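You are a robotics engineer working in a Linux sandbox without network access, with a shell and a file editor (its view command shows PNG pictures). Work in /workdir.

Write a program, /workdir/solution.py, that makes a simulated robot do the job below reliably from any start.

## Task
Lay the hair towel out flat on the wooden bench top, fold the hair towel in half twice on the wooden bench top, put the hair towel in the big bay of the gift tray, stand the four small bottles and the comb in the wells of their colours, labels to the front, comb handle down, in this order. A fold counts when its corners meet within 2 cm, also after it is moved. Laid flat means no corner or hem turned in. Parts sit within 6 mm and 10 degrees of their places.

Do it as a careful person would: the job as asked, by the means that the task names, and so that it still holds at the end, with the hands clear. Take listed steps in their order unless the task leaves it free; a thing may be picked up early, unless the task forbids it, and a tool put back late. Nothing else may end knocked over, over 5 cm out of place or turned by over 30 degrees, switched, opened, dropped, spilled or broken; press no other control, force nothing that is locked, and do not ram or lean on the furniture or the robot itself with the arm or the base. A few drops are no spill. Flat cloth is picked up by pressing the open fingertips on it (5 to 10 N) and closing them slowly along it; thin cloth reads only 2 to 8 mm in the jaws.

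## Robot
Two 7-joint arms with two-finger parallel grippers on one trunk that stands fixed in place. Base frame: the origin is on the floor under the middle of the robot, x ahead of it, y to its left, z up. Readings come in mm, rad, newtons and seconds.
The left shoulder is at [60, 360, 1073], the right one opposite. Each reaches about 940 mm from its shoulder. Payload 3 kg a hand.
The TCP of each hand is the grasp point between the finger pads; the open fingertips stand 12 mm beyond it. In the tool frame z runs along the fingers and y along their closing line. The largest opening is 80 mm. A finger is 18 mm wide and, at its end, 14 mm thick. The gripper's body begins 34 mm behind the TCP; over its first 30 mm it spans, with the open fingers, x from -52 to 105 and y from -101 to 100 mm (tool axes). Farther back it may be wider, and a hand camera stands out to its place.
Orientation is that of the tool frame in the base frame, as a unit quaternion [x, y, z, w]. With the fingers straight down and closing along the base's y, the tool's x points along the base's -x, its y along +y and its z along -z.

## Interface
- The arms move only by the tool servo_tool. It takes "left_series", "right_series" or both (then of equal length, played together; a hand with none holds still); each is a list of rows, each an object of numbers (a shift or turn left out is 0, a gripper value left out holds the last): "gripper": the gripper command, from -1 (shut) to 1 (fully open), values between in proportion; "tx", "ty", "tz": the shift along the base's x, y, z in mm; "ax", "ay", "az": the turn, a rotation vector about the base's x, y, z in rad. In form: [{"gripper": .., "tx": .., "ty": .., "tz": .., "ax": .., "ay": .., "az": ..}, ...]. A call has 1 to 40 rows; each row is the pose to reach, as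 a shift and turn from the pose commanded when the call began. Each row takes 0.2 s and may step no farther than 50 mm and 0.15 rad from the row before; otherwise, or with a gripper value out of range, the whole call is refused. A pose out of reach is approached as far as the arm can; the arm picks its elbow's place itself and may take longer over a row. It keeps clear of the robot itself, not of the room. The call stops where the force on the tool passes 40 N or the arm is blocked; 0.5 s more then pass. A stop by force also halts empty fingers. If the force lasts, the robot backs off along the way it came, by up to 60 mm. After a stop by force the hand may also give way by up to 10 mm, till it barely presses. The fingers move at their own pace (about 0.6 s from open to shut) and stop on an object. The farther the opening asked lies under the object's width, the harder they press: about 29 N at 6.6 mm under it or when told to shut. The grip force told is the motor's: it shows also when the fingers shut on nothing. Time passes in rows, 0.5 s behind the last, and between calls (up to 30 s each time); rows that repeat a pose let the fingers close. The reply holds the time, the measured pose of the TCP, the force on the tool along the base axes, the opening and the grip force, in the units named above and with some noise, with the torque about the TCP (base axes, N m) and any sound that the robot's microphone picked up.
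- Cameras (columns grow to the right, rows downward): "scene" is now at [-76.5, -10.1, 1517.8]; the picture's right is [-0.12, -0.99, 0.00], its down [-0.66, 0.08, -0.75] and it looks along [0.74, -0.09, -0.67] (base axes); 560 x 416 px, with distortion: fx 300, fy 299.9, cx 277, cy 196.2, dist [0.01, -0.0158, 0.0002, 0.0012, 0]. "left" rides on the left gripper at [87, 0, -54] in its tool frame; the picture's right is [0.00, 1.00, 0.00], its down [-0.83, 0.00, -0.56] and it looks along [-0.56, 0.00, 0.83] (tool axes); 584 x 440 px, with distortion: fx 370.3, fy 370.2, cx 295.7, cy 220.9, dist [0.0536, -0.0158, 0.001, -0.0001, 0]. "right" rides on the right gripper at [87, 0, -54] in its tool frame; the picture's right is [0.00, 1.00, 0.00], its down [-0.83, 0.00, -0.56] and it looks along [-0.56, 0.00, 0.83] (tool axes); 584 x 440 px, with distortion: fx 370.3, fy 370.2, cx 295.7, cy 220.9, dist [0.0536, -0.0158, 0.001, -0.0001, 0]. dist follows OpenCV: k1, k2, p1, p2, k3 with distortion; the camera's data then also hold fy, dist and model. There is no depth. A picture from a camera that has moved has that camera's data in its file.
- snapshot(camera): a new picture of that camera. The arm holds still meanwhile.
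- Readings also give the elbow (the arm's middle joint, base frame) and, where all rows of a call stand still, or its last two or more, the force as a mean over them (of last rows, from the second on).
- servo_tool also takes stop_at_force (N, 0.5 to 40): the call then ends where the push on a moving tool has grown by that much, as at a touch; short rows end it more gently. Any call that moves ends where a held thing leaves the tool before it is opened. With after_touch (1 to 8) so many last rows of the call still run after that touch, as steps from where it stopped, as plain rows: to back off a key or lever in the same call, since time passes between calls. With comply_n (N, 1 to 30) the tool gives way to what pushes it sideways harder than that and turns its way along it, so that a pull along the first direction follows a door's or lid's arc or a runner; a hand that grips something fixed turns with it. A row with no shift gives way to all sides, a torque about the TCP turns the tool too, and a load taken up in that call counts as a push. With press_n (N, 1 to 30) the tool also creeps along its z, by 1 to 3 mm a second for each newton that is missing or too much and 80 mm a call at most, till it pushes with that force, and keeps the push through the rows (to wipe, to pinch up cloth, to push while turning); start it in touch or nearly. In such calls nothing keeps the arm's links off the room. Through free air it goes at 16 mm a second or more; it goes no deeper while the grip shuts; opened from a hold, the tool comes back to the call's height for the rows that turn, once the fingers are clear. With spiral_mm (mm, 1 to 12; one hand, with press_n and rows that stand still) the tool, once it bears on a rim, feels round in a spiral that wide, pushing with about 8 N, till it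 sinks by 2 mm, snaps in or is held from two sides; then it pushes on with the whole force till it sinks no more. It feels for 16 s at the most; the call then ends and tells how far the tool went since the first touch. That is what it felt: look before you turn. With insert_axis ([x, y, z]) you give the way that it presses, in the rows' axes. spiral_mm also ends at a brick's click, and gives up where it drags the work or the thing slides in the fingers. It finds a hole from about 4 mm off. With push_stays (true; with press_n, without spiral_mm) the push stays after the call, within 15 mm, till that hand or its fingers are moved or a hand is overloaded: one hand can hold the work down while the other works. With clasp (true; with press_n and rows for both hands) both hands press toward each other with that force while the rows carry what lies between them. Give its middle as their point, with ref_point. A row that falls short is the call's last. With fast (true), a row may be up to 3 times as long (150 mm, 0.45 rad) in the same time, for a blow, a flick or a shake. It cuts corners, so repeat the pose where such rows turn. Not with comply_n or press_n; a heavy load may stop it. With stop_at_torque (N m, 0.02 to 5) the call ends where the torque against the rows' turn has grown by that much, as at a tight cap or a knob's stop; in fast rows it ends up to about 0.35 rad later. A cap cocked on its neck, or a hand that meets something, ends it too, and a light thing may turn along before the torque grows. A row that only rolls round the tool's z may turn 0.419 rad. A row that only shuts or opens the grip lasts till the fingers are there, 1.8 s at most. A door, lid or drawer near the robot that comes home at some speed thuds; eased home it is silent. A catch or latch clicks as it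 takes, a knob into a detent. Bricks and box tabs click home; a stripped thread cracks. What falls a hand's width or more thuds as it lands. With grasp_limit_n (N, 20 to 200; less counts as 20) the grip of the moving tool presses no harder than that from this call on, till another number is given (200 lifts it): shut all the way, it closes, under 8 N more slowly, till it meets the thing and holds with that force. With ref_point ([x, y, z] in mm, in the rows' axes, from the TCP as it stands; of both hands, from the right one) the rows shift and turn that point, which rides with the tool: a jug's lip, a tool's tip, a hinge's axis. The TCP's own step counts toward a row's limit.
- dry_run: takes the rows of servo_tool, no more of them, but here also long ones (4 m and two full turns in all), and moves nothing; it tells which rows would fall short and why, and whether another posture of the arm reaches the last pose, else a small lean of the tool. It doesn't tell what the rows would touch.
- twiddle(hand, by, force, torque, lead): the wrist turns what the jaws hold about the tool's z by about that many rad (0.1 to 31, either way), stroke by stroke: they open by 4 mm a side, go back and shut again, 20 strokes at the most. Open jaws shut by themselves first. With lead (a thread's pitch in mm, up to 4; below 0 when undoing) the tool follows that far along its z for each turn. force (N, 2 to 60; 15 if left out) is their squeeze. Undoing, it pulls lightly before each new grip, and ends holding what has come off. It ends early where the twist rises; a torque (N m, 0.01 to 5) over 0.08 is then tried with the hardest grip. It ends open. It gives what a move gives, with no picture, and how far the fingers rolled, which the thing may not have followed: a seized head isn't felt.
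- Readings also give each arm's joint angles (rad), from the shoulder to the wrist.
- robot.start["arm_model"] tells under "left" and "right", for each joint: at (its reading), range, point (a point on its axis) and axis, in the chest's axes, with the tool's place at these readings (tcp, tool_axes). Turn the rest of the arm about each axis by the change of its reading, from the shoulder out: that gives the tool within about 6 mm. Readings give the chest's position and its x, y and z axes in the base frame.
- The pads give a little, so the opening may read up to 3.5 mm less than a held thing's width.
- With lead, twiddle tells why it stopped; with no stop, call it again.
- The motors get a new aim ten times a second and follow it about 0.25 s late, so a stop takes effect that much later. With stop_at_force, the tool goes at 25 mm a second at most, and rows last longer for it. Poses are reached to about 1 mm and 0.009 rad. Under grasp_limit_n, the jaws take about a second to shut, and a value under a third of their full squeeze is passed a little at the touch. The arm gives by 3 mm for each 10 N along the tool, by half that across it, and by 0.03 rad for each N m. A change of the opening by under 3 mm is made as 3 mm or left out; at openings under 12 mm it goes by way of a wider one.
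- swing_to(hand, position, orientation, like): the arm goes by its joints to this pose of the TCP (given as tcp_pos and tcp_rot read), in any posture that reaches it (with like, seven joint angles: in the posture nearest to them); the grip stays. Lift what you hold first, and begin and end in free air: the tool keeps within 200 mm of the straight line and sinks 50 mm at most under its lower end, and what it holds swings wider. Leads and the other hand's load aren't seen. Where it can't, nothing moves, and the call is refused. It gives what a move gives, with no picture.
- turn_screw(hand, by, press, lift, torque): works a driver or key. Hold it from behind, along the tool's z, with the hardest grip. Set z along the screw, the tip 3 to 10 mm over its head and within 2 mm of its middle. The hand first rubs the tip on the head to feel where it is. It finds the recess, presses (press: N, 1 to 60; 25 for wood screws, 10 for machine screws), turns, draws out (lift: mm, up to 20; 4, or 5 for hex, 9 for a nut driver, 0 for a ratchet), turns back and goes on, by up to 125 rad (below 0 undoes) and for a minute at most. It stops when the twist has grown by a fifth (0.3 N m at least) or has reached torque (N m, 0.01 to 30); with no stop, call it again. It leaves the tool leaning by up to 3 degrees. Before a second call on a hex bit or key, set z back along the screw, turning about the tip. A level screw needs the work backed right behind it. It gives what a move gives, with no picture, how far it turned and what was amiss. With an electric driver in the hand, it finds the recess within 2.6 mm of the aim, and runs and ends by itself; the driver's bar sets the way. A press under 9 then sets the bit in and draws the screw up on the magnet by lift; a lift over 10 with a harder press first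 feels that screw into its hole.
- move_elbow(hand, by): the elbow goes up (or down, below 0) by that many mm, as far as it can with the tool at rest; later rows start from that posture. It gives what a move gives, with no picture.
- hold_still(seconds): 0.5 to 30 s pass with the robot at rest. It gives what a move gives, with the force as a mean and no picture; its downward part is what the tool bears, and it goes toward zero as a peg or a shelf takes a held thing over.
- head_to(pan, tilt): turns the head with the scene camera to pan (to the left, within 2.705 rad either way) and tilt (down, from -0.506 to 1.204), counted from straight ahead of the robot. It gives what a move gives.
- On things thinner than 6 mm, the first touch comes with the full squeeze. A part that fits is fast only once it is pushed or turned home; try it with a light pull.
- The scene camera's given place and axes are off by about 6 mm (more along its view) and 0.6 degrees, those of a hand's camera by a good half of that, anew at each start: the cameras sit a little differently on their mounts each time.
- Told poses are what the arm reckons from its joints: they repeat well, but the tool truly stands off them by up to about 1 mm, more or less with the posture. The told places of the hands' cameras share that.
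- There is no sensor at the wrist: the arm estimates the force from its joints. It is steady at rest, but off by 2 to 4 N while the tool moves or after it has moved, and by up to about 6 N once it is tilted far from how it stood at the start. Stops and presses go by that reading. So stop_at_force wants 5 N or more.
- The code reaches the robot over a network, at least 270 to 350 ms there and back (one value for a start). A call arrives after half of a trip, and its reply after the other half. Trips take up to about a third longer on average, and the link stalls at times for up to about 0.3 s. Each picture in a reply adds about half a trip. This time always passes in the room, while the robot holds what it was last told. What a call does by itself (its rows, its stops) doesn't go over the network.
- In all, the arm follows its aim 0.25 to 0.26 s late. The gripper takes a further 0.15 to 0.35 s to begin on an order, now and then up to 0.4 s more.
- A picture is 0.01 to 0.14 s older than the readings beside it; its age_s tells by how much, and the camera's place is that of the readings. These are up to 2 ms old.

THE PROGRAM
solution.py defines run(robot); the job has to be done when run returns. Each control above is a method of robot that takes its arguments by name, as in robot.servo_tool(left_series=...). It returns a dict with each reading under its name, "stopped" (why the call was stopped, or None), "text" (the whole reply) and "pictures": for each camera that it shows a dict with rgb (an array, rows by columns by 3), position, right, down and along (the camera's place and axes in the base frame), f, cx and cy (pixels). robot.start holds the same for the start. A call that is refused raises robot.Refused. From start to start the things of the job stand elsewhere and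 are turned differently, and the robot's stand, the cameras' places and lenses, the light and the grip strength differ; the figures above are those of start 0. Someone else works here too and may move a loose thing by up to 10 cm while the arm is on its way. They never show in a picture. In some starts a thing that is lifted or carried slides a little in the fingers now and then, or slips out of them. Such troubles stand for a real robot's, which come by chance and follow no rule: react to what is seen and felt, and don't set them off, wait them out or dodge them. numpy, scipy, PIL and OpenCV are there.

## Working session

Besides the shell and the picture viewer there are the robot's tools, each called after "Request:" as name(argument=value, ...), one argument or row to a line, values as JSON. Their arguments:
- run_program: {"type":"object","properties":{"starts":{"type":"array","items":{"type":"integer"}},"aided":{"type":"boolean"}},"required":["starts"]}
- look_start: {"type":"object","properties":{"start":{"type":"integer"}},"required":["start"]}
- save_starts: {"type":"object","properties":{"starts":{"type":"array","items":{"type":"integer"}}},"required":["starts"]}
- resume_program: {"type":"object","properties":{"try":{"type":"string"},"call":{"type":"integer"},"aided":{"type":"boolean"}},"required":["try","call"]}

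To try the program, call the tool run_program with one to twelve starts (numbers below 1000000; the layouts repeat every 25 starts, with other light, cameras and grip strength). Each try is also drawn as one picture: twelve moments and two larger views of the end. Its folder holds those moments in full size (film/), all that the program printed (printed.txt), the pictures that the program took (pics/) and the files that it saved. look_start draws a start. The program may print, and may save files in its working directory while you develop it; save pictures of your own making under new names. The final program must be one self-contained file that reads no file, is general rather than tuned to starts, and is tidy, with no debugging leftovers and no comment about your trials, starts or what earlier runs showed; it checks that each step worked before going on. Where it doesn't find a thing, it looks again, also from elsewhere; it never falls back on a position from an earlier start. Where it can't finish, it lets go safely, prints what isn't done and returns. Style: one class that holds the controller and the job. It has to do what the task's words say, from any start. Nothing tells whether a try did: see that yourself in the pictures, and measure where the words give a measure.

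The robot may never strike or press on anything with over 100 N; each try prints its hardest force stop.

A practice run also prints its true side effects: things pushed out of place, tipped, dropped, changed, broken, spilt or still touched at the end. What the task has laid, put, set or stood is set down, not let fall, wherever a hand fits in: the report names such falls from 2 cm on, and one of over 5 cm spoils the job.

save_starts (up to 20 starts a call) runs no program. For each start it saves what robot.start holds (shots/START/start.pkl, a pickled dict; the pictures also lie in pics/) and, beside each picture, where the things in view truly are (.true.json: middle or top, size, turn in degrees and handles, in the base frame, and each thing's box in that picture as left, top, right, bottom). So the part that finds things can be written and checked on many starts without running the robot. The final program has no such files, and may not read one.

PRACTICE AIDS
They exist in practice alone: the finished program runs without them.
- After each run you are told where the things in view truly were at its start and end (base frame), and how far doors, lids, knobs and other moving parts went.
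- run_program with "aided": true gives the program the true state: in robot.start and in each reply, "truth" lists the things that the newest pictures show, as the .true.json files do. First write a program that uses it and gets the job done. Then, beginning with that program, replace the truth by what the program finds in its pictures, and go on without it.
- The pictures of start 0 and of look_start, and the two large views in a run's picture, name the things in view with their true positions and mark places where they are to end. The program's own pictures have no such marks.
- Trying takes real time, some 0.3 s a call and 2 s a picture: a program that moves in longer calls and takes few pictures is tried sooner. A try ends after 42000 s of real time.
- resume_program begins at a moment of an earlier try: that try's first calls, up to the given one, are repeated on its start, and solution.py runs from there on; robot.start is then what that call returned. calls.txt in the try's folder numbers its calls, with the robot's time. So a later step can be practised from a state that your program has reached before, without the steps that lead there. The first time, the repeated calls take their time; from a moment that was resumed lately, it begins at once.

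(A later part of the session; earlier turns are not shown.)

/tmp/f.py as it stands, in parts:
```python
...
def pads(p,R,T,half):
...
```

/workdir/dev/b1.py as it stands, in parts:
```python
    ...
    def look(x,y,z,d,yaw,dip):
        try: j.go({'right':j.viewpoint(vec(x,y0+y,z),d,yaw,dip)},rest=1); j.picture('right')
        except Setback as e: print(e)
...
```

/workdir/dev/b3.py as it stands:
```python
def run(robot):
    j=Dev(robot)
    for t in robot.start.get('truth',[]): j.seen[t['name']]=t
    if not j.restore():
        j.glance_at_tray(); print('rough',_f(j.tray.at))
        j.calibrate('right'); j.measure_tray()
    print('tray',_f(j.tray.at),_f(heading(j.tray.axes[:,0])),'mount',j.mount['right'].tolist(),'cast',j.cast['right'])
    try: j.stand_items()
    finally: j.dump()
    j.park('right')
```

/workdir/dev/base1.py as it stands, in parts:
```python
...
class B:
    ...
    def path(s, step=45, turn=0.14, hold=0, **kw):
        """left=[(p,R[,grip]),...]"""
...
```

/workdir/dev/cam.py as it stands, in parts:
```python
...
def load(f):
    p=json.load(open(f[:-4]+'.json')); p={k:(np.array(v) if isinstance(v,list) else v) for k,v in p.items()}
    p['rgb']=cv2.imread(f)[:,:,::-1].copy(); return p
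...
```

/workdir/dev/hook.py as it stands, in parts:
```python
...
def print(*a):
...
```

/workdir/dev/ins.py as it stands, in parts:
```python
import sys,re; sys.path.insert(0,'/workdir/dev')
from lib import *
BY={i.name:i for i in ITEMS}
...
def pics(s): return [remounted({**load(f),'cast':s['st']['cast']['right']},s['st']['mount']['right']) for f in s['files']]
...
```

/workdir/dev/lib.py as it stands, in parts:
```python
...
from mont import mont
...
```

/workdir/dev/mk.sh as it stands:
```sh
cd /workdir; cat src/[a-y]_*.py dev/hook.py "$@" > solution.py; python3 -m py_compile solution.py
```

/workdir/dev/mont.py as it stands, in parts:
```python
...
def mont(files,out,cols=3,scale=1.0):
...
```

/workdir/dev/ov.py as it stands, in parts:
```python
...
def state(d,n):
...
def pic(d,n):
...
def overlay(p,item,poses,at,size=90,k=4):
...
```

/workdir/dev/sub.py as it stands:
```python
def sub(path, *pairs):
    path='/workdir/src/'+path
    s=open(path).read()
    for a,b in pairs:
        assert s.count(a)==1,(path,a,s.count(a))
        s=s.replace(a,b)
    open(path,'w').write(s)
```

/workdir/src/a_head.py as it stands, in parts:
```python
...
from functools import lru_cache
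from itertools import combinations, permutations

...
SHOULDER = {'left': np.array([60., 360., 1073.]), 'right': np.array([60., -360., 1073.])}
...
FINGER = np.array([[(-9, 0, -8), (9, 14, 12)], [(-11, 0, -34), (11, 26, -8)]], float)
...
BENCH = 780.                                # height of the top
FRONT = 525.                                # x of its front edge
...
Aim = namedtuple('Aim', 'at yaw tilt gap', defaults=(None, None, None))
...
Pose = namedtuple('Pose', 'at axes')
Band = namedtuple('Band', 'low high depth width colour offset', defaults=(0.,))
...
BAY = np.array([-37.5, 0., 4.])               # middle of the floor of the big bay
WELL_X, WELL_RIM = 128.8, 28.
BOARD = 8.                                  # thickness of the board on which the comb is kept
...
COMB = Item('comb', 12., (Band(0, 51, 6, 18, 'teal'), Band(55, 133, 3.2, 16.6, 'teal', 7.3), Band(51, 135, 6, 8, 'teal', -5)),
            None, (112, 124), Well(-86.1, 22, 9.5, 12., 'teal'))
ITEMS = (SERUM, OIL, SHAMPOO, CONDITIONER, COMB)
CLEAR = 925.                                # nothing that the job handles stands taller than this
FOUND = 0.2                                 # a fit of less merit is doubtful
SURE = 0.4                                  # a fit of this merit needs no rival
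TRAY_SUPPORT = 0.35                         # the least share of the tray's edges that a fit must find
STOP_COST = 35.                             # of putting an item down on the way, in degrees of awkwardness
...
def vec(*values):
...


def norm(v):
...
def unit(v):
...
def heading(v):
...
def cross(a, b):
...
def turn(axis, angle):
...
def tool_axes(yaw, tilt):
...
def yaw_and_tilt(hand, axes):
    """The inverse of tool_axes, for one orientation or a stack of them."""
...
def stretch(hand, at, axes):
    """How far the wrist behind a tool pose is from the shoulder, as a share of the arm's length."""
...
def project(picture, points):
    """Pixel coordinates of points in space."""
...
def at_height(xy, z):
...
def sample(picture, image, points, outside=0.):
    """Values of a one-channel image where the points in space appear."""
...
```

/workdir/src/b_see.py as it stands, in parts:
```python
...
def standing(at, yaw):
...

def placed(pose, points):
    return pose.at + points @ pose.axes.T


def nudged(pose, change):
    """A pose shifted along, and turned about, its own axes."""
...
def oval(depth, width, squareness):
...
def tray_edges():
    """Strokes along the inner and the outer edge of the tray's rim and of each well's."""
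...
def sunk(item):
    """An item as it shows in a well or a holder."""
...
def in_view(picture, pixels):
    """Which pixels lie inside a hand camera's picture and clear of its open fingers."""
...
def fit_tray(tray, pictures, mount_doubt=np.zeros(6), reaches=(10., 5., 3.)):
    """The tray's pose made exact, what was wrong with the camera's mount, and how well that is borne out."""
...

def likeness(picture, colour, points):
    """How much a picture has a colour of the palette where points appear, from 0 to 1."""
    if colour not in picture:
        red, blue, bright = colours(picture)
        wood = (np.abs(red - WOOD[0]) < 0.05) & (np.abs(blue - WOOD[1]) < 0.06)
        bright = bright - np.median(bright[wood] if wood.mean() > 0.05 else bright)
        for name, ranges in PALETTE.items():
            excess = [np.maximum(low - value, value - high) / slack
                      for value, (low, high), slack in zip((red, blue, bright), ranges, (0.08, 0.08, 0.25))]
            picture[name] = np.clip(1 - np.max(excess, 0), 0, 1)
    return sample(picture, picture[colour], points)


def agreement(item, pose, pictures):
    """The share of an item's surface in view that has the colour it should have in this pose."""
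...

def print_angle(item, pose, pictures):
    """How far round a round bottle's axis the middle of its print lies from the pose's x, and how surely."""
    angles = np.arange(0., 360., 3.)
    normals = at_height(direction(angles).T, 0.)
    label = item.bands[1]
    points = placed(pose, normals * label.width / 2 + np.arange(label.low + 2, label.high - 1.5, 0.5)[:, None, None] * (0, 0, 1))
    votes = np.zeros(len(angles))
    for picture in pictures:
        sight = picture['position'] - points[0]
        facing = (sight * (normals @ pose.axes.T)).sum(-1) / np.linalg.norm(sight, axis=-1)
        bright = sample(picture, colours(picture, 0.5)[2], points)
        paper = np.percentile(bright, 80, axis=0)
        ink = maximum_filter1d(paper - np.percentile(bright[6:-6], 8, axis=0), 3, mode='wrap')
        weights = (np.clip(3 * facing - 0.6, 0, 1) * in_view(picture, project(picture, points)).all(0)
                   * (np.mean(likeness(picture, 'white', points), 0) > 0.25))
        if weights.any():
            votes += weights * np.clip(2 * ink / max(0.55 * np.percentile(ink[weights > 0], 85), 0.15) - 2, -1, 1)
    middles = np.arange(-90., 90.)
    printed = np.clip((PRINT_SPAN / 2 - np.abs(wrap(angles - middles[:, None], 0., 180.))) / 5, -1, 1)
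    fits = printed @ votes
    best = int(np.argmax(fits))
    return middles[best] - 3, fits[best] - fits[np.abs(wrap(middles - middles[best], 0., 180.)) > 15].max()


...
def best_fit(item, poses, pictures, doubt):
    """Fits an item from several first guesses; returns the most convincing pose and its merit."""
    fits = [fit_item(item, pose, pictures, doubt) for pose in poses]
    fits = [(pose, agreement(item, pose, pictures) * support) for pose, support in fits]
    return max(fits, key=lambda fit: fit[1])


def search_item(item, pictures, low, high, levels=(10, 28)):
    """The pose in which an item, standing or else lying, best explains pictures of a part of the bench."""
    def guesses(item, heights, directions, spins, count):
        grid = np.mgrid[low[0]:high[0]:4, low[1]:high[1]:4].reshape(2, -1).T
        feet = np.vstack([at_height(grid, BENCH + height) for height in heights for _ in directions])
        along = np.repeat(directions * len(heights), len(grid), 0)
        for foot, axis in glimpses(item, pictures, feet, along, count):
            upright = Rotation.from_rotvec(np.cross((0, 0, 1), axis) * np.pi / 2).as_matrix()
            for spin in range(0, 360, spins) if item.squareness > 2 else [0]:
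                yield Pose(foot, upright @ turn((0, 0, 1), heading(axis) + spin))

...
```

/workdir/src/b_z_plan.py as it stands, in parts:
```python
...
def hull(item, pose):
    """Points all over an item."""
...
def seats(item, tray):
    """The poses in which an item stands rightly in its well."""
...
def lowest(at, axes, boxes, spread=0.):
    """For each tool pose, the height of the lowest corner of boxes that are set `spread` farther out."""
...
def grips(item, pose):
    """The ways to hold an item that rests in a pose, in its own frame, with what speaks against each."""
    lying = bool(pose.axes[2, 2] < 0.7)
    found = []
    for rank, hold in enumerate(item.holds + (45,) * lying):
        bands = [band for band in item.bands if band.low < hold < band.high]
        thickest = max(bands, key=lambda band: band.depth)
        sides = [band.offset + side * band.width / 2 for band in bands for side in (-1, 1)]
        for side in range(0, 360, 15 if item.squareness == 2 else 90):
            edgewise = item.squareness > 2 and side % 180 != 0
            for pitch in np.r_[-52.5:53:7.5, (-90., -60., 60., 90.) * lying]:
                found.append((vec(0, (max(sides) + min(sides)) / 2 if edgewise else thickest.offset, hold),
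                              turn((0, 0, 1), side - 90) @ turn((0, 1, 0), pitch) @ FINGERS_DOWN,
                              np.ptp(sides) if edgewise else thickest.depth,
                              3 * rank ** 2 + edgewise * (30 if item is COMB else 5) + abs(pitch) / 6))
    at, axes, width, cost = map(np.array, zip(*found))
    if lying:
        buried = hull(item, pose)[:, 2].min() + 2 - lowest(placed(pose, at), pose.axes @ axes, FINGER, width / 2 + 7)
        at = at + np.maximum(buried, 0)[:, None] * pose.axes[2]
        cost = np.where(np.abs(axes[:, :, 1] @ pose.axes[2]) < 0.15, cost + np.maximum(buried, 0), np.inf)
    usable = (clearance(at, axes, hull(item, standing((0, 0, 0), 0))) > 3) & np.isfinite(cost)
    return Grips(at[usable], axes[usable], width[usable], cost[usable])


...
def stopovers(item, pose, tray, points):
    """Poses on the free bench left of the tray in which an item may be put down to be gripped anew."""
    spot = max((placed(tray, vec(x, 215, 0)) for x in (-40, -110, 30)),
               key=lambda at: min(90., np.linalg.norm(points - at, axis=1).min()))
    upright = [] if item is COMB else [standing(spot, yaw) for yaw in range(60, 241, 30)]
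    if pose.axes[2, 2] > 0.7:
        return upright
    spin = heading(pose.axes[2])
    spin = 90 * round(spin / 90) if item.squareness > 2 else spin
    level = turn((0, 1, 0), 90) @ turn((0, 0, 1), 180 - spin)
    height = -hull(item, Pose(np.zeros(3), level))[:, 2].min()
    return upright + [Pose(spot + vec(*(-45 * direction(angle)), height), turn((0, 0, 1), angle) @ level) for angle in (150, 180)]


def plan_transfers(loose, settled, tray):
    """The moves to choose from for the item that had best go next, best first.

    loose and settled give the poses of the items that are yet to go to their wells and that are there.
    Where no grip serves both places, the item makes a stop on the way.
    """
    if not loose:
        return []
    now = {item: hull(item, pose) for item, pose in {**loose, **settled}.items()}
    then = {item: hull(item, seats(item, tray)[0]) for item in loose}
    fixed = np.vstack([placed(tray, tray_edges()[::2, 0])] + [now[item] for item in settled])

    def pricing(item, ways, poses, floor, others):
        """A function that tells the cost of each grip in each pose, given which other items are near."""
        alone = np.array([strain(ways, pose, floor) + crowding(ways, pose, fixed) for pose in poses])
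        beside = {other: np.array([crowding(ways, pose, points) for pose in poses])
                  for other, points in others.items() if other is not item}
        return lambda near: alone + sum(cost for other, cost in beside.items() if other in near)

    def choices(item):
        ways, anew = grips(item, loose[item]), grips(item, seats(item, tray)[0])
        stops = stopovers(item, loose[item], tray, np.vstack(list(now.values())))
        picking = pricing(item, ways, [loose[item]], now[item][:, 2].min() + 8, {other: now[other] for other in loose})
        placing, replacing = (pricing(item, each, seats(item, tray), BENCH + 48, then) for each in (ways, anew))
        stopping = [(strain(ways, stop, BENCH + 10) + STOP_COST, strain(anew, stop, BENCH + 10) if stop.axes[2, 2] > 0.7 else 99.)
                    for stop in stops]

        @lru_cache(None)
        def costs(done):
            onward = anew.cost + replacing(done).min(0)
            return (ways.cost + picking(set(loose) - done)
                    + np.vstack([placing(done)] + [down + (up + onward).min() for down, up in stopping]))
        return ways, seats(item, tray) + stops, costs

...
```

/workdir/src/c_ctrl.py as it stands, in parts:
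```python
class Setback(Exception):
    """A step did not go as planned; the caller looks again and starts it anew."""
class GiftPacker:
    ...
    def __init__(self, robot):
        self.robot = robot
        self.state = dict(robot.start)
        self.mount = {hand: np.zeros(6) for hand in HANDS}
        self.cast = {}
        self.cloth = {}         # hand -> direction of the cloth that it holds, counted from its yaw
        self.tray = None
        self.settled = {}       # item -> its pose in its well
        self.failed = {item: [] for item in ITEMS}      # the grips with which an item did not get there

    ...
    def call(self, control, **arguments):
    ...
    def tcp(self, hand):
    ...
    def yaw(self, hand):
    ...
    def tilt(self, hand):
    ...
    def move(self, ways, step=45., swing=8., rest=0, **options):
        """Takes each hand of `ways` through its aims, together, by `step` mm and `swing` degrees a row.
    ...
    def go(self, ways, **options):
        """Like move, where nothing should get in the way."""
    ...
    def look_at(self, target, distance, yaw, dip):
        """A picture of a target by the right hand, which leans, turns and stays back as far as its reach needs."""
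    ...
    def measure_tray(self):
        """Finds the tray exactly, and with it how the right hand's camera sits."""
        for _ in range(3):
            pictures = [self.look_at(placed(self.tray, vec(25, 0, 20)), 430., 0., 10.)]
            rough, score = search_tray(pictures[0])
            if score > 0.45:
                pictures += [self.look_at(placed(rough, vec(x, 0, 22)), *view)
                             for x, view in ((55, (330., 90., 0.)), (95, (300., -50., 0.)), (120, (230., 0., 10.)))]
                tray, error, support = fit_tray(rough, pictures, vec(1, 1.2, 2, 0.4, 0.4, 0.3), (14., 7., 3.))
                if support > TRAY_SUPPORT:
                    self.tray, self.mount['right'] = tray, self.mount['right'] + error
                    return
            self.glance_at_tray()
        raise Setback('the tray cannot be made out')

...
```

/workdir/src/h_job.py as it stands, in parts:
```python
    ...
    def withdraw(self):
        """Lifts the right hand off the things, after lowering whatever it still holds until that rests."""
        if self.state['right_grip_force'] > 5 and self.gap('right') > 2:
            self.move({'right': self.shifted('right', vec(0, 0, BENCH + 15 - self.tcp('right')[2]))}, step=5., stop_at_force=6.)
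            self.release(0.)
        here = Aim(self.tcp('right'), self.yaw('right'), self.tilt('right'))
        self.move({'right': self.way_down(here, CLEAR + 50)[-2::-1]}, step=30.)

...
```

```bash
cd /workdir && cat > /tmp/e.py <<'E'
import sys; sys.path.insert(0,'/workdir/dev')
from sub import sub
sub('a_head.py',("TRAY_SUPPORT = 0.35 ","TRAY_SUPPORT = 0.42 "))
sub('b_see.py',
('''def print_angle(item''','''def overspill(item, pose, pictures):
    """The share of the ground just round an item's outline that has the item's own colour."""
    holder = (Band(0, item.shown[0], item.well.width + 8, item.well.depth + 8, None),) * (item.shown[0] > 0)
    spilt = around = 0.
    for picture in pictures:
        covered = np.zeros(picture['rgb'].shape[:2], np.uint8)
        for band in item.bands + holder:
            ring = oval(band.depth, band.width, item.squareness) + (0, band.offset)
            pixels = project(picture, placed(pose, np.vstack([at_height(ring, band.low), at_height(ring, band.high)])))
            cv2.fillConvexPoly(covered, cv2.convexHull(np.int32(np.clip(pixels, -2000, 2000) * 8)), 1, shift=3)
        rim = cv2.dilate(covered, np.ones((11, 11))) > cv2.dilate(covered, np.ones((3, 3)))
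        spilt, around = spilt + colour_map(picture, item.well.colour)[rim].sum(), around + rim.sum()
    return spilt / (around + 1)


def print_angle(item'''),
('''def likeness(picture, colour, points):
    """How much a picture has a colour of the palette where points appear, from 0 to 1."""
''','''def colour_map(picture, colour):
    """How much each pixel of a picture has a colour of the palette, from 0 to 1."""
'''),
('''    return sample(picture, picture[colour], points)
''','''    return picture[colour]


def likeness(picture, colour, points):
    return sample(picture, colour_map(picture, colour), points)
'''),
("return middles[best] - 3,","return middles[best] - 2,"),
('''    fits = [fit_item(item, pose, pictures, doubt) for pose in poses]
    fits = [(pose, agreement(item, pose, pictures) * support) for pose, support in fits]
    return max(fits, key=lambda fit: fit[1])
''','''    fits = []
    for pose, support in (fit_item(item, pose, pictures, doubt) for pose in poses):
        # The comb is of one colour, so only its outline tells a right pose from one that lies within it.
        flaw = overspill(item, pose, pictures) if item.name == COMB.name else 0.
        fits.append((pose, agreement(item, pose, pictures) * support / (1 + 10 * flaw)))
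    return max(fits, key=lambda fit: fit[1])


def lookalikes(item, pose):
    """The poses, standing or lying freely, that are hard to tell from a given one without a close look."""
    if item.squareness == 2:
        return [pose]
    if upright(pose):
        return [nudged(pose, vec(0, 0, 0, 0, 0, spin)) for spin in range(0, 360, 30)]
    poses = [nudged(pose, vec(0, 0, 0, 0, 0, heading(pose.axes[2]) + spin)) for spin in range(0, 360, 90)]
    return poses + [nudged(each, vec(0, 0, item.bands[-1].high, 0, 180, 0)) for each in poses if item is COMB]
'''),
('''def placed(pose, points):''','''def upright(pose):
    return bool(pose.axes[2, 2] > 0.7)


def placed(pose, points):'''),
("upright = Rotation.from_rotvec(np.cross((0, 0, 1), axis) * np.pi / 2).as_matrix()","tipped = Rotation.from_rotvec(np.cross((0, 0, 1), axis) * np.pi / 2).as_matrix()"),
("Pose(foot, upright @ turn(","Pose(foot, tipped @ turn("),
)
sub('b_z_plan.py',
("lying = bool(pose.axes[2, 2] < 0.7)","lying = not upright(pose)"),
("@ pose.axes[2]) < 0.15,","@ pose.axes[2]) < 0.2,"),
('''    upright = [] if item is COMB else [standing(spot, yaw) for yaw in range(60, 241, 30)]
    if pose.axes[2, 2] > 0.7:
        return upright
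''','''    stood = [] if item is COMB else [standing(spot, yaw) for yaw in range(60, 241, 30)]
    if upright(pose):
        return stood
'''),
("return upright + [Pose","return stood + [Pose"),
("if stop.axes[2, 2] > 0.7 else 99.","if upright(stop) else 99."),
("    loose and settled give the poses of the items that are yet to go to their wells and that are there.\n","    loose gives the poses of the items that are yet to go to their wells; the settled ones are there.\n"),
('''    now = {item: hull(item, pose) for item, pose in {**loose, **settled}.items()}
    then = {item: hull(item, seats(item, tray)[0]) for item in loose}
    fixed = np.vstack([placed(tray, tray_edges()[::2, 0])] + [now[item] for item in settled])
''','''    now = {item: hull(item, pose) for item, pose in loose.items()}
    then = {item: hull(item, seats(item, tray)[0]) for item in loose}
    fixed = np.vstack([placed(tray, tray_edges()[::2, 0])] + [hull(item, seats(item, tray)[0]) for item in settled])
'''),
("+ 8, {other: now[other] for other in loose})","+ 8, now)"),
)
sub('c_ctrl.py',("self.settled = {}       # item -> its pose in its well","self.settled = set()    # the items that stand rightly in their wells"),
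("                if support > TRAY_SUPPORT:\n","                print('  traysupport', _f(support))\n                if support > TRAY_SUPPORT:\n"))
E
python3 /tmp/e.py && cat > src/g_items.py <<'E'

    # ------------------------------------------------------------ finding the bottles and the comb

    def in_well(self, pose):
        offset = (pose.at - self.tray.at) @ self.tray.axes
        return upright(pose) and abs(offset[0] - WELL_X) < 12 and abs(offset[1]) < 100 and offset[2] < 18

    def as_shown(self, item, pose):
        return sunk(item) if self.in_well(pose) or (item is COMB and upright(pose)) else item

    def leanings(self, item, at):
        """The ways in which an item can stand, or lean on the rim, in a well."""
        axes = seats(item, self.tray)[0].axes
        leans = ((0, 0), (12, 0), (-12, 0), (0, 7), (0, -7)) if item is COMB else ((0, 0),)
        return [nudged(Pose(at, axes @ turn((0, 0, 1), spin)), vec(0, 0, 0, *lean, 0))
                for spin in ((0, 180) if item.squareness > 2 else (0,)) for lean in leans]

    def overlook(self, y):
        """Two pictures of the part of the bench that lies y to the left of the tray, and its bounds."""
        middle = vec(650., self.tray.at[1] + y, BENCH + 30)
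        pictures = [self.look_at(middle, 480., 0., 15.), self.look_at(middle, 430., 70., 0.)]
        return pictures, (FRONT - 10, middle[1] - 230), (900, middle[1] + 165)

    def find_items(self, items, known):
        """The poses of the items that can be found; known ones are kept unless the pictures speak against them."""
        pictures, low, high = self.overlook(-270.)
        poses = {}
        for item in items:
            if item in known:
                pose, merit = best_fit(self.as_shown(item, known[item]), [known[item]], pictures, (1, 1, 0, 0, 0, 0))
                if not low[1] < known[item].at[1] < high[1] or (merit > FOUND and norm(pose.at - known[item].at) < 4):
                    poses[item] = known[item]
                    continue
                print('  not kept', item.name, _f(pose.at - known[item].at), _f(merit))
            pose, merit = search_item(item, pictures, low, high)
            print('  search', item.name, _f(pose.at), _f(pose.axes[:, 2]), _f(heading(pose.axes[:, 0])), _f(merit))
            if merit < FOUND or not upright(pose):
                pose = (merit > FOUND / 2 and self.inspect(item, pose)) or self.hunt(item)
            if pose:
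                poses[item] = pose
        return poses

    def hunt(self, item):
        """Looks all over the bench and the tray for an item that is not where it was thought to be."""
        for y in (-270., 60., 390., -560.):
            pictures, low, high = self.overlook(y)
            fits = [search_item(item, pictures, low, high, (10, 28, 46)),
                    best_fit(sunk(item), self.leanings(item, seats(item, self.tray)[0].at), pictures, (2, 2, 0, 2, 2, 0))]
            for pose, merit in sorted(fits, key=lambda fit: -fit[1]):
                print('  hunt', item.name, _f(pose.at), _f(pose.axes[:, 2]), _f(merit))
                if merit > FOUND / 2 and (pose := self.inspect(item, pose)):
                    return pose
        return None

    def close_views(self, pose, yaws):
        target = placed(pose, vec(0, 0, 50))
        target[2] = max(target[2], BENCH + 60)
        return [self.look_at(target, 260., yaw, -5.) for yaw in sorted(yaws, key=lambda yaw: abs(yaw - self.yaw('right')))]

    def inspect(self, item, pose):
        """An item's pose from close views, a round bottle's x out of its print; None if it is not there."""
        in_well, shown, flat = self.in_well(pose), self.as_shown(item, pose), item.squareness > 2
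        pictures = self.close_views(pose, (-10., 75.) if shown is item else (-30., 45.))
        lean = 3. * (shown is not item or not upright(pose))
        guesses = self.leanings(item, pose.at) if in_well else lookalikes(item, pose)
        pose, merit = best_fit(shown, guesses, pictures, (4, 4, 4 * (item is not COMB or shown is item), lean, lean, 8 * flat))
        floor = min(BENCH + vec(*([BAY[2]] if in_well else [0, BOARD])), key=lambda z: abs(z - pose.at[2]))
        if upright(pose) and abs(floor - pose.at[2]) < 4.5:
            pose, merit = best_fit(shown, [Pose(vec(*pose.at[:2], floor), pose.axes)], pictures, (4, 4, 0, lean, lean, 5 * flat))
        sure = angle = 0.
        if merit > FOUND and not flat:
            angle, sure = print_angle(item, pose, pictures)
            if (abs(angle) > 5 if in_well else sure < 8):
                print('  more views', _f(angle), _f(sure))
                angle, sure = print_angle(item, pose, pictures + self.close_views(pose, (-60., 10.) if in_well else (-60., 130.)))
            if sure > 5 or not in_well:
                pose = nudged(pose, vec(0, 0, 0, 0, 0, angle))
        print('  inspect', item.name, _f(pose.at), _f(pose.axes[:, 2] * 57.3), _f(heading(pose.axes[:, 0])), _f(merit), _f(sure), _f(angle), self.tr(item))
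        if in_well:
            tray, _, support = fit_tray(self.tray, pictures, reaches=(8., 4.))
            if support < TRAY_SUPPORT or norm(seats(item, tray)[0].at - seats(item, self.tray)[0].at) > 2.5:
                self.measure_tray()
        return pose if merit > FOUND else None

    def seated(self, item, pose):
        return any(norm(placed(pose, vec(0, 0, 55)) - placed(seat, vec(0, 0, 55))) < 5.5
                   and np.degrees(Rotation.from_matrix(seat.axes.T @ pose.axes).magnitude()) < 8
                   for seat in seats(item, self.tray))

    # ------------------------------------------------------------ moving them

    @staticmethod
    def holding(pose, grip, rise=0., gap=None):
        """The right hand's aim for a grip on an item in a pose."""
        return Aim(placed(pose, grip.at) + (0, 0, rise), *yaw_and_tilt('right', pose.axes @ grip.axes), gap)

    def held_pose(self, grip):
        axes = self.axes('right') @ grip.axes.T
        return Pose(self.tcp('right') - axes @ grip.at, axes)

    def grip_on(self, pose):
        return Pose((self.tcp('right') - pose.at) @ pose.axes, pose.axes.T @ self.axes('right'))

    @staticmethod
    def way_down(aim, height):
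        """Aims that lead from a height down to an aim: straight down where the reach allows, else from the front."""
        axes = tool_axes(aim.yaw, aim.tilt)
        inward = vec(*unit((SHOULDER['right'] - aim.at)[:2]), 0)
        way = [aim]
        for z in np.linspace(aim.at[2], max(height, aim.at[2]), 5)[1:]:
            above = [vec(*aim.at[:2], z) + back * inward for back in range(0, 150, 5)]
            way.insert(0, aim._replace(at=next((at for at in above if stretch('right', at, axes) < 0.985), above[-1])))
        return way

    def rise(self, height):
        """Lifts the right hand to a height, as straight up as its reach allows."""
        here = Aim(self.tcp('right'), self.yaw('right'), self.tilt('right'))
        if height > here.at[2] + 5:
            self.go({'right': self.way_down(here, height)[-2::-1]}, step=30.)

    def pick_up(self, transfer, pose):
        """Grips an item as planned; returns the grip that the hand truly has on it."""
        item, grip, gap = transfer.item, transfer.grip, transfer.width + 14
        aim, body = self.holding(pose, grip), hull(item, pose)
        tips = lowest(aim.at[None], tool_axes(aim.yaw, aim.tilt)[None], FINGER, gap / 2)[0]
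        self.go({'right': self.way_down(self.holding(pose, grip, body[:, 2].max() + 10 - tips, gap), CLEAR + 50)}, rest=1)
        picture = self.picture('right')
        seen, merit = best_fit(self.as_shown(item, pose), [pose], [picture], 1.5 * (np.abs(np.r_[pose.axes[2], 1, 1, 1]) < 0.7))
        print('  hover', item.name, _f(seen.at - pose.at), _f(merit), _f(in_view(picture, project(picture, body)).mean()), self.tr(item))
        gone = merit < FOUND / (1 + 2 * len(self.failed[item])) and in_view(picture, project(picture, body)).mean() > 0.4
        if gone or (merit > FOUND and norm(seen.at - pose.at) > 4.5):
            raise Setback(f'the {item.name} is not where it was')
        stopped = self.move({'right': aim}, step=20., rest=2, stop_at_force=10.)
        if norm(self.tcp('right') - aim.at) > 7:
            raise Setback(stopped or f'the hand does not get to the {item.name}')
        reached = self.grip_on(pose)
        self.call('servo_tool', right_series=[{'gripper': -1.}] * 2, grasp_limit_n=40. if item is COMB else 25.)
        print('  shut', _f(self.gap('right')), _f(transfer.width), _f(self.state['right_grip_force']), _f(reached.at - grip.at))
        if not -min(4.5, transfer.width / 4) < self.gap('right') - transfer.width < 3:
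            self.release(transfer.width)
            raise Setback(f'the fingers missed the {item.name}')
        # The pads bring the item to the middle between them, and square to them.
        closing = grip.axes[:, 1]
        twist = Rotation.from_matrix(reached.axes @ grip.axes.T).as_rotvec() @ closing
        return Pose(reached.at + closing * (closing @ (grip.at - reached.at)), turn(closing, np.degrees(twist)) @ grip.axes)

    def release(self, width=0.):
        self.call('servo_tool', right_series=[{'gripper': (max(width, self.gap('right')) + 13) / 40. - 1}] * 3)

    def check_grip(self, item, grip, picture):
        """The grip as a picture of the held item shows it, for the item may have slid down between the pads."""
        pose = self.held_pose(grip)
        seen, merit = best_fit(item, [pose], [picture], (1, 1, 0, 0.3, 0.3, 0))
        slid, rival = best_fit(item, [pose._replace(at=pose.at - (0, 0, drop)) for drop in range(5, 40, 5)],
                               [picture], (0.7, 0.7, 1.5, 0.5, 0.5, 0))
        print('  held', item.name, _f(seen.at - pose.at), _f((seen.axes[:, 2] - pose.axes[:, 2]) * 57.3), _f(merit), 'slid', _f(slid.at - pose.at),
              _f((slid.axes[:, 2] - pose.axes[:, 2]) * 57.3), _f(rival), _f(pose.at), _f(self.gap('right')), self.tr(item))
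        if rival > max(1.3 * merit, FOUND):
            return self.grip_on(slid)
        return self.grip_on(seen) if merit > FOUND else grip

    def lower(self, aim):
        """Lowers the hand gently to an aim, or until what it holds rests on something."""
        stopped = self.move({'right': aim}, step=2.5, stop_at_force=6.)
        if self.gap('right') < 2:
            raise Setback(stopped or 'the fingers are empty')

    def insert(self, item, grip, seat):
        """Brings the held item over its well, as the hand's camera sees the two, and stands it in there."""
        for attempt in range(3):
            self.move({'right': self.holding(seat, grip, 36.)}, step=5., rest=2, stop_at_force=8.)
            picture = self.picture('right')
            believed = self.holding(seat, grip).at
            grip = self.check_grip(item, grip, picture)
            tray, _, support = fit_tray(self.tray, [picture], reaches=(8., 4.))
            if support > TRAY_SUPPORT / 2:
                seat = min(seats(item, tray), key=lambda other: norm(other.axes - seat.axes))
            print('  tray', _f(seat.at), _f(support))
            # One picture is about as good as what was known before, so a small difference is split.
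            aim = self.holding(seat, grip)
            if attempt == 0 and norm(aim.at - believed) < 4:
                aim = aim._replace(at=(aim.at + believed) / 2)
            self.lower([aim._replace(at=aim.at + (0, 0, rise)) for rise in (32, 31, 30, -1)])
            print('  down', _f(self.held_pose(grip).at - seat.at), _f(self.state['right_ft_force']))
            if self.held_pose(grip).at[2] < seat.at[2] + 12:
                return
        raise Setback(f'the {item.name} does not go in')

    def carry(self, grip, goal, height):
        """Takes the held item to over a pose, passing over the other things at a height."""
        self.rise(height)
        self.go({'right': self.way_down(self.holding(goal, grip, 60.), height)}, step=35.)

    def set_down(self, grip, pose, height):
        self.carry(grip, pose, height)
        self.lower(self.holding(pose, grip, -1.))
        self.release()

    def transfer(self, transfer, pose, others):
        """Takes an item from where it is to the goal; if that fails, it is put back."""
        item, goal = transfer.item, transfer.goal
        grip = self.pick_up(transfer, pose)
        height = max([BENCH + 60] + [hull(*other)[:, 2].max() for other in others]) + 20 + max(grip.at[2], 60.)
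        try:
            self.rise(height)
            if norm(self.check_grip(item, grip, self.picture('right')).at - grip.at) > 9 and len(self.failed[item]) < 4:
                raise Setback(f'the {item.name} has slid in the fingers')
            if self.in_well(goal):
                self.carry(grip, goal, height)
                self.insert(item, grip, goal)
                self.release()
            else:
                self.set_down(grip, goal, height)
        except Setback:
            if self.gap('right') > 2:
                self.set_down(grip, pose, height)
            raise

    def next_transfer(self, loose):
        """The best move, for an item that has just been looked at closely; grips that failed count against it."""
        inspected = set()
        while choice := plan_transfers(loose, self.settled, self.tray):
            item = choice[0].item
            if item in inspected:
                return min(choice, key=lambda transfer: transfer.cost + 8 * sum(
                    norm(transfer.grip.axes - grip.axes) < 0.5 for grip in self.failed[item]) ** 2)
            inspected.add(item)
            self.note(loose, item, self.inspect(item, loose[item]) or self.hunt(item))
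        return None

    def note(self, loose, item, pose):
        """Takes note of where an item has been seen, if it has."""
        del loose[item]
        if pose and self.seated(item, pose):
            self.settled.add(item)
        elif pose:
            loose[item] = pose

    def stand_items(self):
        """Stands every item in its well."""
        loose, idle = {}, 0
        for _ in range(24):
            if len(self.settled) == len(ITEMS) or idle == 3:
                return
            transfer = None
            try:
                loose = self.find_items([item for item in ITEMS if item not in self.settled], loose)
                transfer = self.next_transfer(loose)
                if transfer is None:
                    idle += 1
                    continue
                item = transfer.item
                print('PLAN', item.name, _f(transfer.cost), _f(transfer.width), _f(transfer.grip.at), _f(self.holding(loose[item], transfer.grip)), _f(self.holding(transfer.goal, transfer.grip)))
                others = [(other, loose.get(other) or seats(other, self.tray)[0]) for other in {*loose, *self.settled} - {item}]
                self.transfer(transfer, loose[item], others)
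                self.rise(CLEAR + 50)
                self.note(loose, item, self.inspect(item, transfer.goal))
            except Setback as setback:
                print(f'Standing the things in their wells: {setback}.')
                if transfer:
                    self.failed[transfer.item].append(transfer.grip)
                self.withdraw()
E
python3 - <<'E'
import sys; sys.path.insert(0,'/workdir/dev')
from sub import sub
sub('h_job.py',("            self.release(0.)\n","            self.release()\n"))
E
cat > /tmp/a.py <<'E'
import sys; sys.path.insert(0,'/workdir/dev')
from ins import *
import time
_f=lambda x:str(np.round(x,2))
import lib; lib._f=_f
class J(GiftPacker):
    def __init__(s,x): s.x=x; s.tray=Pose(*x['st']['tray'])
    def close_views(s,p,y): return pics(s.x)
    def measure_tray(s): print('   MEASURE')
    def tr(s,i): x=s.x; return '| T %s %s %s %s'%(x['T'],x['z'],x['yaw'],x['tilt'])
S=pickle.load(open('/tmp/ins.pk','rb'))
for s in S:
    ax=unit(s['ax'])
    if s['item']!='comb' and ax[2]>.9: continue
    if s['item']=='comb' and ax[2]>.9 and s['at'][0]<700: continue
    base=Rotation.from_rotvec(unit(np.cross((0,0,1),ax)+1e-9)*np.arccos(ax[2])).as_matrix()
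    j=J(s); at=s['at'] if ax[2]<.9 else seats(COMB,j.tray)[0].at
    t=time.time(); print(s['name'],end=''); p=j.inspect(BY[s['item']],Pose(at,base))
    if p and ax[2]>.9 and not j.seated(COMB,p): print('   not seated',time.time()-t)
E
python3 /tmp/a.py | cut -c1-170
```

```text
108_154  inspect comb [ 832.1 -326.1  784. ] [ 0.5  0.1 57.3] -90.55 0.39 0.0 0.0 | T [ 836. -326.] 784.0 0.0 0.0
112_135  inspect comb [ 831.5 -224.7  784. ] [-0.1  2.1 57.3] -93.51 0.11 0.0 0.0 | T [ 848. -221.] 783.0 0.0 15.0
   MEASURE
112_147  inspect comb [ 836.1 -224.5  784. ] [-3.2  1.3 57.2] -106.42 0.12 0.0 0.0 | T [ 848. -221.] 783.0 0.0 15.0
   MEASURE
112_155  inspect comb [ 886.5 -131.4  821.6] [-20.9 -52.6   8.7] 121.61 0.03 0.0 0.0 | T [ 848. -221.] 783.0 0.0 15.0
112_159  inspect comb [ 834.4 -220.7  783.9] [-1.1  2.  57.2] -91.42 0.11 0.0 0.0 | T [ 848. -221.] 783.0 0.0 15.0
   MEASURE
119_132  inspect comb [ 832.1 -277.1  784. ] [ 0.7 -0.  57.3] -90.17 0.46 0.0 0.0 | T [ 836. -276.] 784.0 0.0 1.0
120_193  inspect comb [ 831.  -327.5  784. ] [ 0.   0.1 57.3] -89.88 0.48 0.0 0.0 | T [ 835. -327.] 784.0 0.0 0.0
122_19  inspect hair oil [ 650.4 -646.7  793.2] [  0.4 -57.3   1.6] 0.18 0.51 20.15 -9.0 | T [ 651. -688.] 778.0 180.0 90.0
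122_210  inspect comb [ 657.9 -439.5  811.2] [56.2 10.1  5.1] 102.43 0.06 0.0 0.0 | T [ 769. -424.] 784.0 0.0 105.0
122_218  inspect comb [ 832.9 -424.8  833.6] [-55.7   1.6 -13.3] 88.35 0.21 0.0 0.0 | T [ 769. -424.] 784.0 0.0 105.0
122_230  inspect comb [ 673.4 -436.1  815.1] [56.7  7.2  3.8] 105.28 0.07 0.0 0.0 | T [ 769. -424.] 784.0 0.0 105.0
122_238  inspect comb [ 833.2 -424.4  831.6] [-56.5   2.   -9.3] 88.23 0.19 0.0 0.0 | T [ 769. -424.] 784.0 0.0 105.0
303_153  inspect comb [ 836.1 -225.8  784. ] [-0.   0.1 57.3] 88.99 0.57 0.0 0.0 | T [ 832. -226.] 784.0 180.0 0.0
304_132  inspect comb [ 834.3 -328.2  784. ] [ 0.8  0.5 57.3] -90.11 0.44 0.0 0.0 | T [ 838. -326.] 784.0 0.0 1.0
304_140  inspect comb [ 834.6 -328.1  784. ] [ 0.1  0.6 57.3] -90.1 0.48 0.0 0.0 | T [ 838. -326.] 784.0 0.0 1.0
304_148  inspect comb [ 834.4 -328.3  784. ] [ 0.2  0.6 57.3] -90.15 0.47 0.0 0.0 | T [ 838. -326.] 784.0 0.0 1.0
304_167  inspect comb [ 834.6 -328.1  784. ] [ 0.1  0.4 57.3] -90.25 0.46 0.0 0.0 | T [ 838. -326.] 784.0 0.0 1.0
304_186  inspect comb [ 834.9 -328.3  784. ] [ 0.1  0.5 57.3] -90.09 0.42 0.0 0.0 | T [ 838. -326.] 784.0 0.0 1.0
304_206  inspect comb [ 834.4 -328.1  784. ] [ 0.1  0.5 57.3] -90.09 0.44 0.0 0.0 | T [ 838. -326.] 784.0 0.0 1.0
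304_214  inspect comb [ 834.5 -327.9  784. ] [ 0.2  0.4 57.3] -90.26 0.41 0.0 0.0 | T [ 838. -326.] 784.0 0.0 1.0
304_218  inspect comb [ 834.8 -328.4  784. ] [ 0.2  0.5 57.3] -90.02 0.42 0.0 0.0 | T [ 838. -326.] 784.0 0.0 1.0
307_19  inspect shampoo [ 639.8 -560.5  798. ] [  1.4 -57.3   1. ] 1.37 0.77 0.0 0.0 | T [ 641. -613.] 779.0 2.0 90.0
307_129  inspect comb [ 833.  -327.5  784. ] [ 0.3  0.1 57.3] -90.46 0.43 0.0 0.0 | T [ 837. -327.] 784.0 0.0 0.0
311_132  inspect comb [ 835.5 -426.7  784. ] [-0.5 -0.1 57.3] -90.63 0.43 0.0 0.0 | T [ 837. -426.] 784.0 0.0 1.0
317_131  inspect comb [ 831.7 -327.4  784. ] [ 0.2 -0.2 57.3] -90.28 0.43 0.0 0.0 | T [ 836. -328.] 784.0 0.0 0.0
321_137  inspect comb [ 566.5 -473.1  811.1] [ -2.4 -56.9  -6.6] 177.52 0.62 0.0 0.0 | T [ 562. -539.] 780.0 88.0 97.0
321_169  inspect comb [ 569.3 -475.9  810.5] [ -3.4 -56.9  -6. ] 176.52 0.63 0.0 0.0 | T [ 564. -542.] 780.0 88.0 96.0
321_214  inspect comb [ 572.9 -476.   817.3] [ -3.  -54.1 -18.8] -124.52 0.18 0.0 0.0 | T [ 566. -537.] 779.0 168.0 97.0
321_222  inspect comb [ 584.1 -473.6  800.7] [-11.8 -55.7  -6.6] -166.81 0.65 0.0 0.0 | T [ 566. -537.] 779.0 168.0 97.0
322_19  inspect hair oil [ 651.6 -647.1  793.8] [ -0.3 -57.3   0.8] -0.41 0.53 20.48 -8.0 | T [ 651. -688.] 778.0 180.0 90.0
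322_97  inspect hair oil [ 837.9 -465.6  798.7] [10.3 55.  12.1] -8.43 0.11 0.0 0.0 | T [ 665. -124.] 780.0 -31.0 0.0
322_173  inspect comb [ 833.7 -424.7  784. ] [ 0.3  0.2 57.3] -90.38 0.43 0.0 0.0 | T [ 837. -425.] 784.0 0.0 0.0
```

```bash
cd /workdir && python3 - <<'E'
import sys; sys.path.insert(0,'/workdir/dev')
from sub import sub
sub('g_items.py',('''        leans = ((0, 0), (12, 0), (-12, 0), (0, 7), (0, -7)) if item is COMB else ((0, 0),)
        return [nudged(Pose(at, axes @ turn((0, 0, 1), spin)), vec(0, 0, 0, *lean, 0))
                for spin in ((0, 180) if item.squareness > 2 else (0,)) for lean in leans]
''','''        leans = product((0, -7, 7, -13, 13), (0, -7, 7)) if item is COMB else [(0, 0)]
        return [nudged(Pose(at, axes @ turn((0, 0, 1), spin)), vec(-y / 5, x / 5, 0, x, y, 0))
                for x, y in leans for spin in ((0, 180) if item.squareness > 2 else (0,))]
'''))
sub('a_head.py',("combinations, permutations","combinations, permutations, product"))
E
python3 /tmp/a.py | grep -A1 "^112\|^304_132\|^108" | cut -c1-170; sh dev/mk.sh dev/b3.py
```

```text
108_154  inspect comb [ 832.1 -326.1  784. ] [ 0.5  0.1 57.3] -90.55 0.39 0.0 0.0 | T [ 836. -326.] 784.0 0.0 0.0
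112_135  inspect comb [ 832.  -222.3  783.9] [ 4.6  2.5 57.1] 86.73 0.12 0.0 0.0 | T [ 848. -221.] 783.0 0.0 15.0
   MEASURE
112_147  inspect comb [ 836.8 -223.4  783.9] [ 1.2  3.4 57.2] 87.2 0.12 0.0 0.0 | T [ 848. -221.] 783.0 0.0 15.0
   MEASURE
112_155  inspect comb [ 886.5 -131.4  821.6] [-20.9 -52.6   8.7] 121.61 0.03 0.0 0.0 | T [ 848. -221.] 783.0 0.0 15.0
112_159  inspect comb [ 832.9 -221.9  783.8] [ 3.5  3.  57.1] 89.55 0.11 0.0 0.0 | T [ 848. -221.] 783.0 0.0 15.0
   MEASURE
--
304_132  inspect comb [ 834.3 -328.2  784. ] [ 0.8  0.5 57.3] -90.11 0.44 0.0 0.0 | T [ 838. -326.] 784.0 0.0 1.0
304_140  inspect comb [ 834.6 -328.1  784. ] [ 0.1  0.6 57.3] -90.1 0.48 0.0 0.0 | T [ 838. -326.] 784.0 0.0 1.0
```

```bash
cd /workdir && cat > /tmp/b.py <<'E'
import sys; sys.path.insert(0,'/workdir/dev')
from ov import *
d='runs/043_start112'
ims=[];P=[pic(d,n) for n in (135,137)]
tray=Pose(*state(d,135)['tray'])
G=[nudged(standing((830,-223,784),a),vec(0,0,0,0,0,0)) for a in (-90,)]
g=Pose(vec(829,-223.5,784),turn((0,1,0),14)@turn((1,0,0),-2)@turn((0,0,1),-90))
f,sup=fit_item(sunk(COMB),g,P,(4,4,0,3,3,8)); print(f.at,f.axes[:,2]*57.3,sup,agreement(sunk(COMB),f,P),overspill(sunk(COMB),f,P))
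for p in P: ims.append(overlay(p,sunk(COMB),[g,f],vec(845,-222,860),size=100,k=3))
mont(ims,'/tmp/m.png',2)
E
python3 /tmp/b.py
```

```text
[ 830.4 -222.8  783.6] [11.4  1.1 56.1] 0.345502381986483 0.44002459572674046 0.12689554850260418
```

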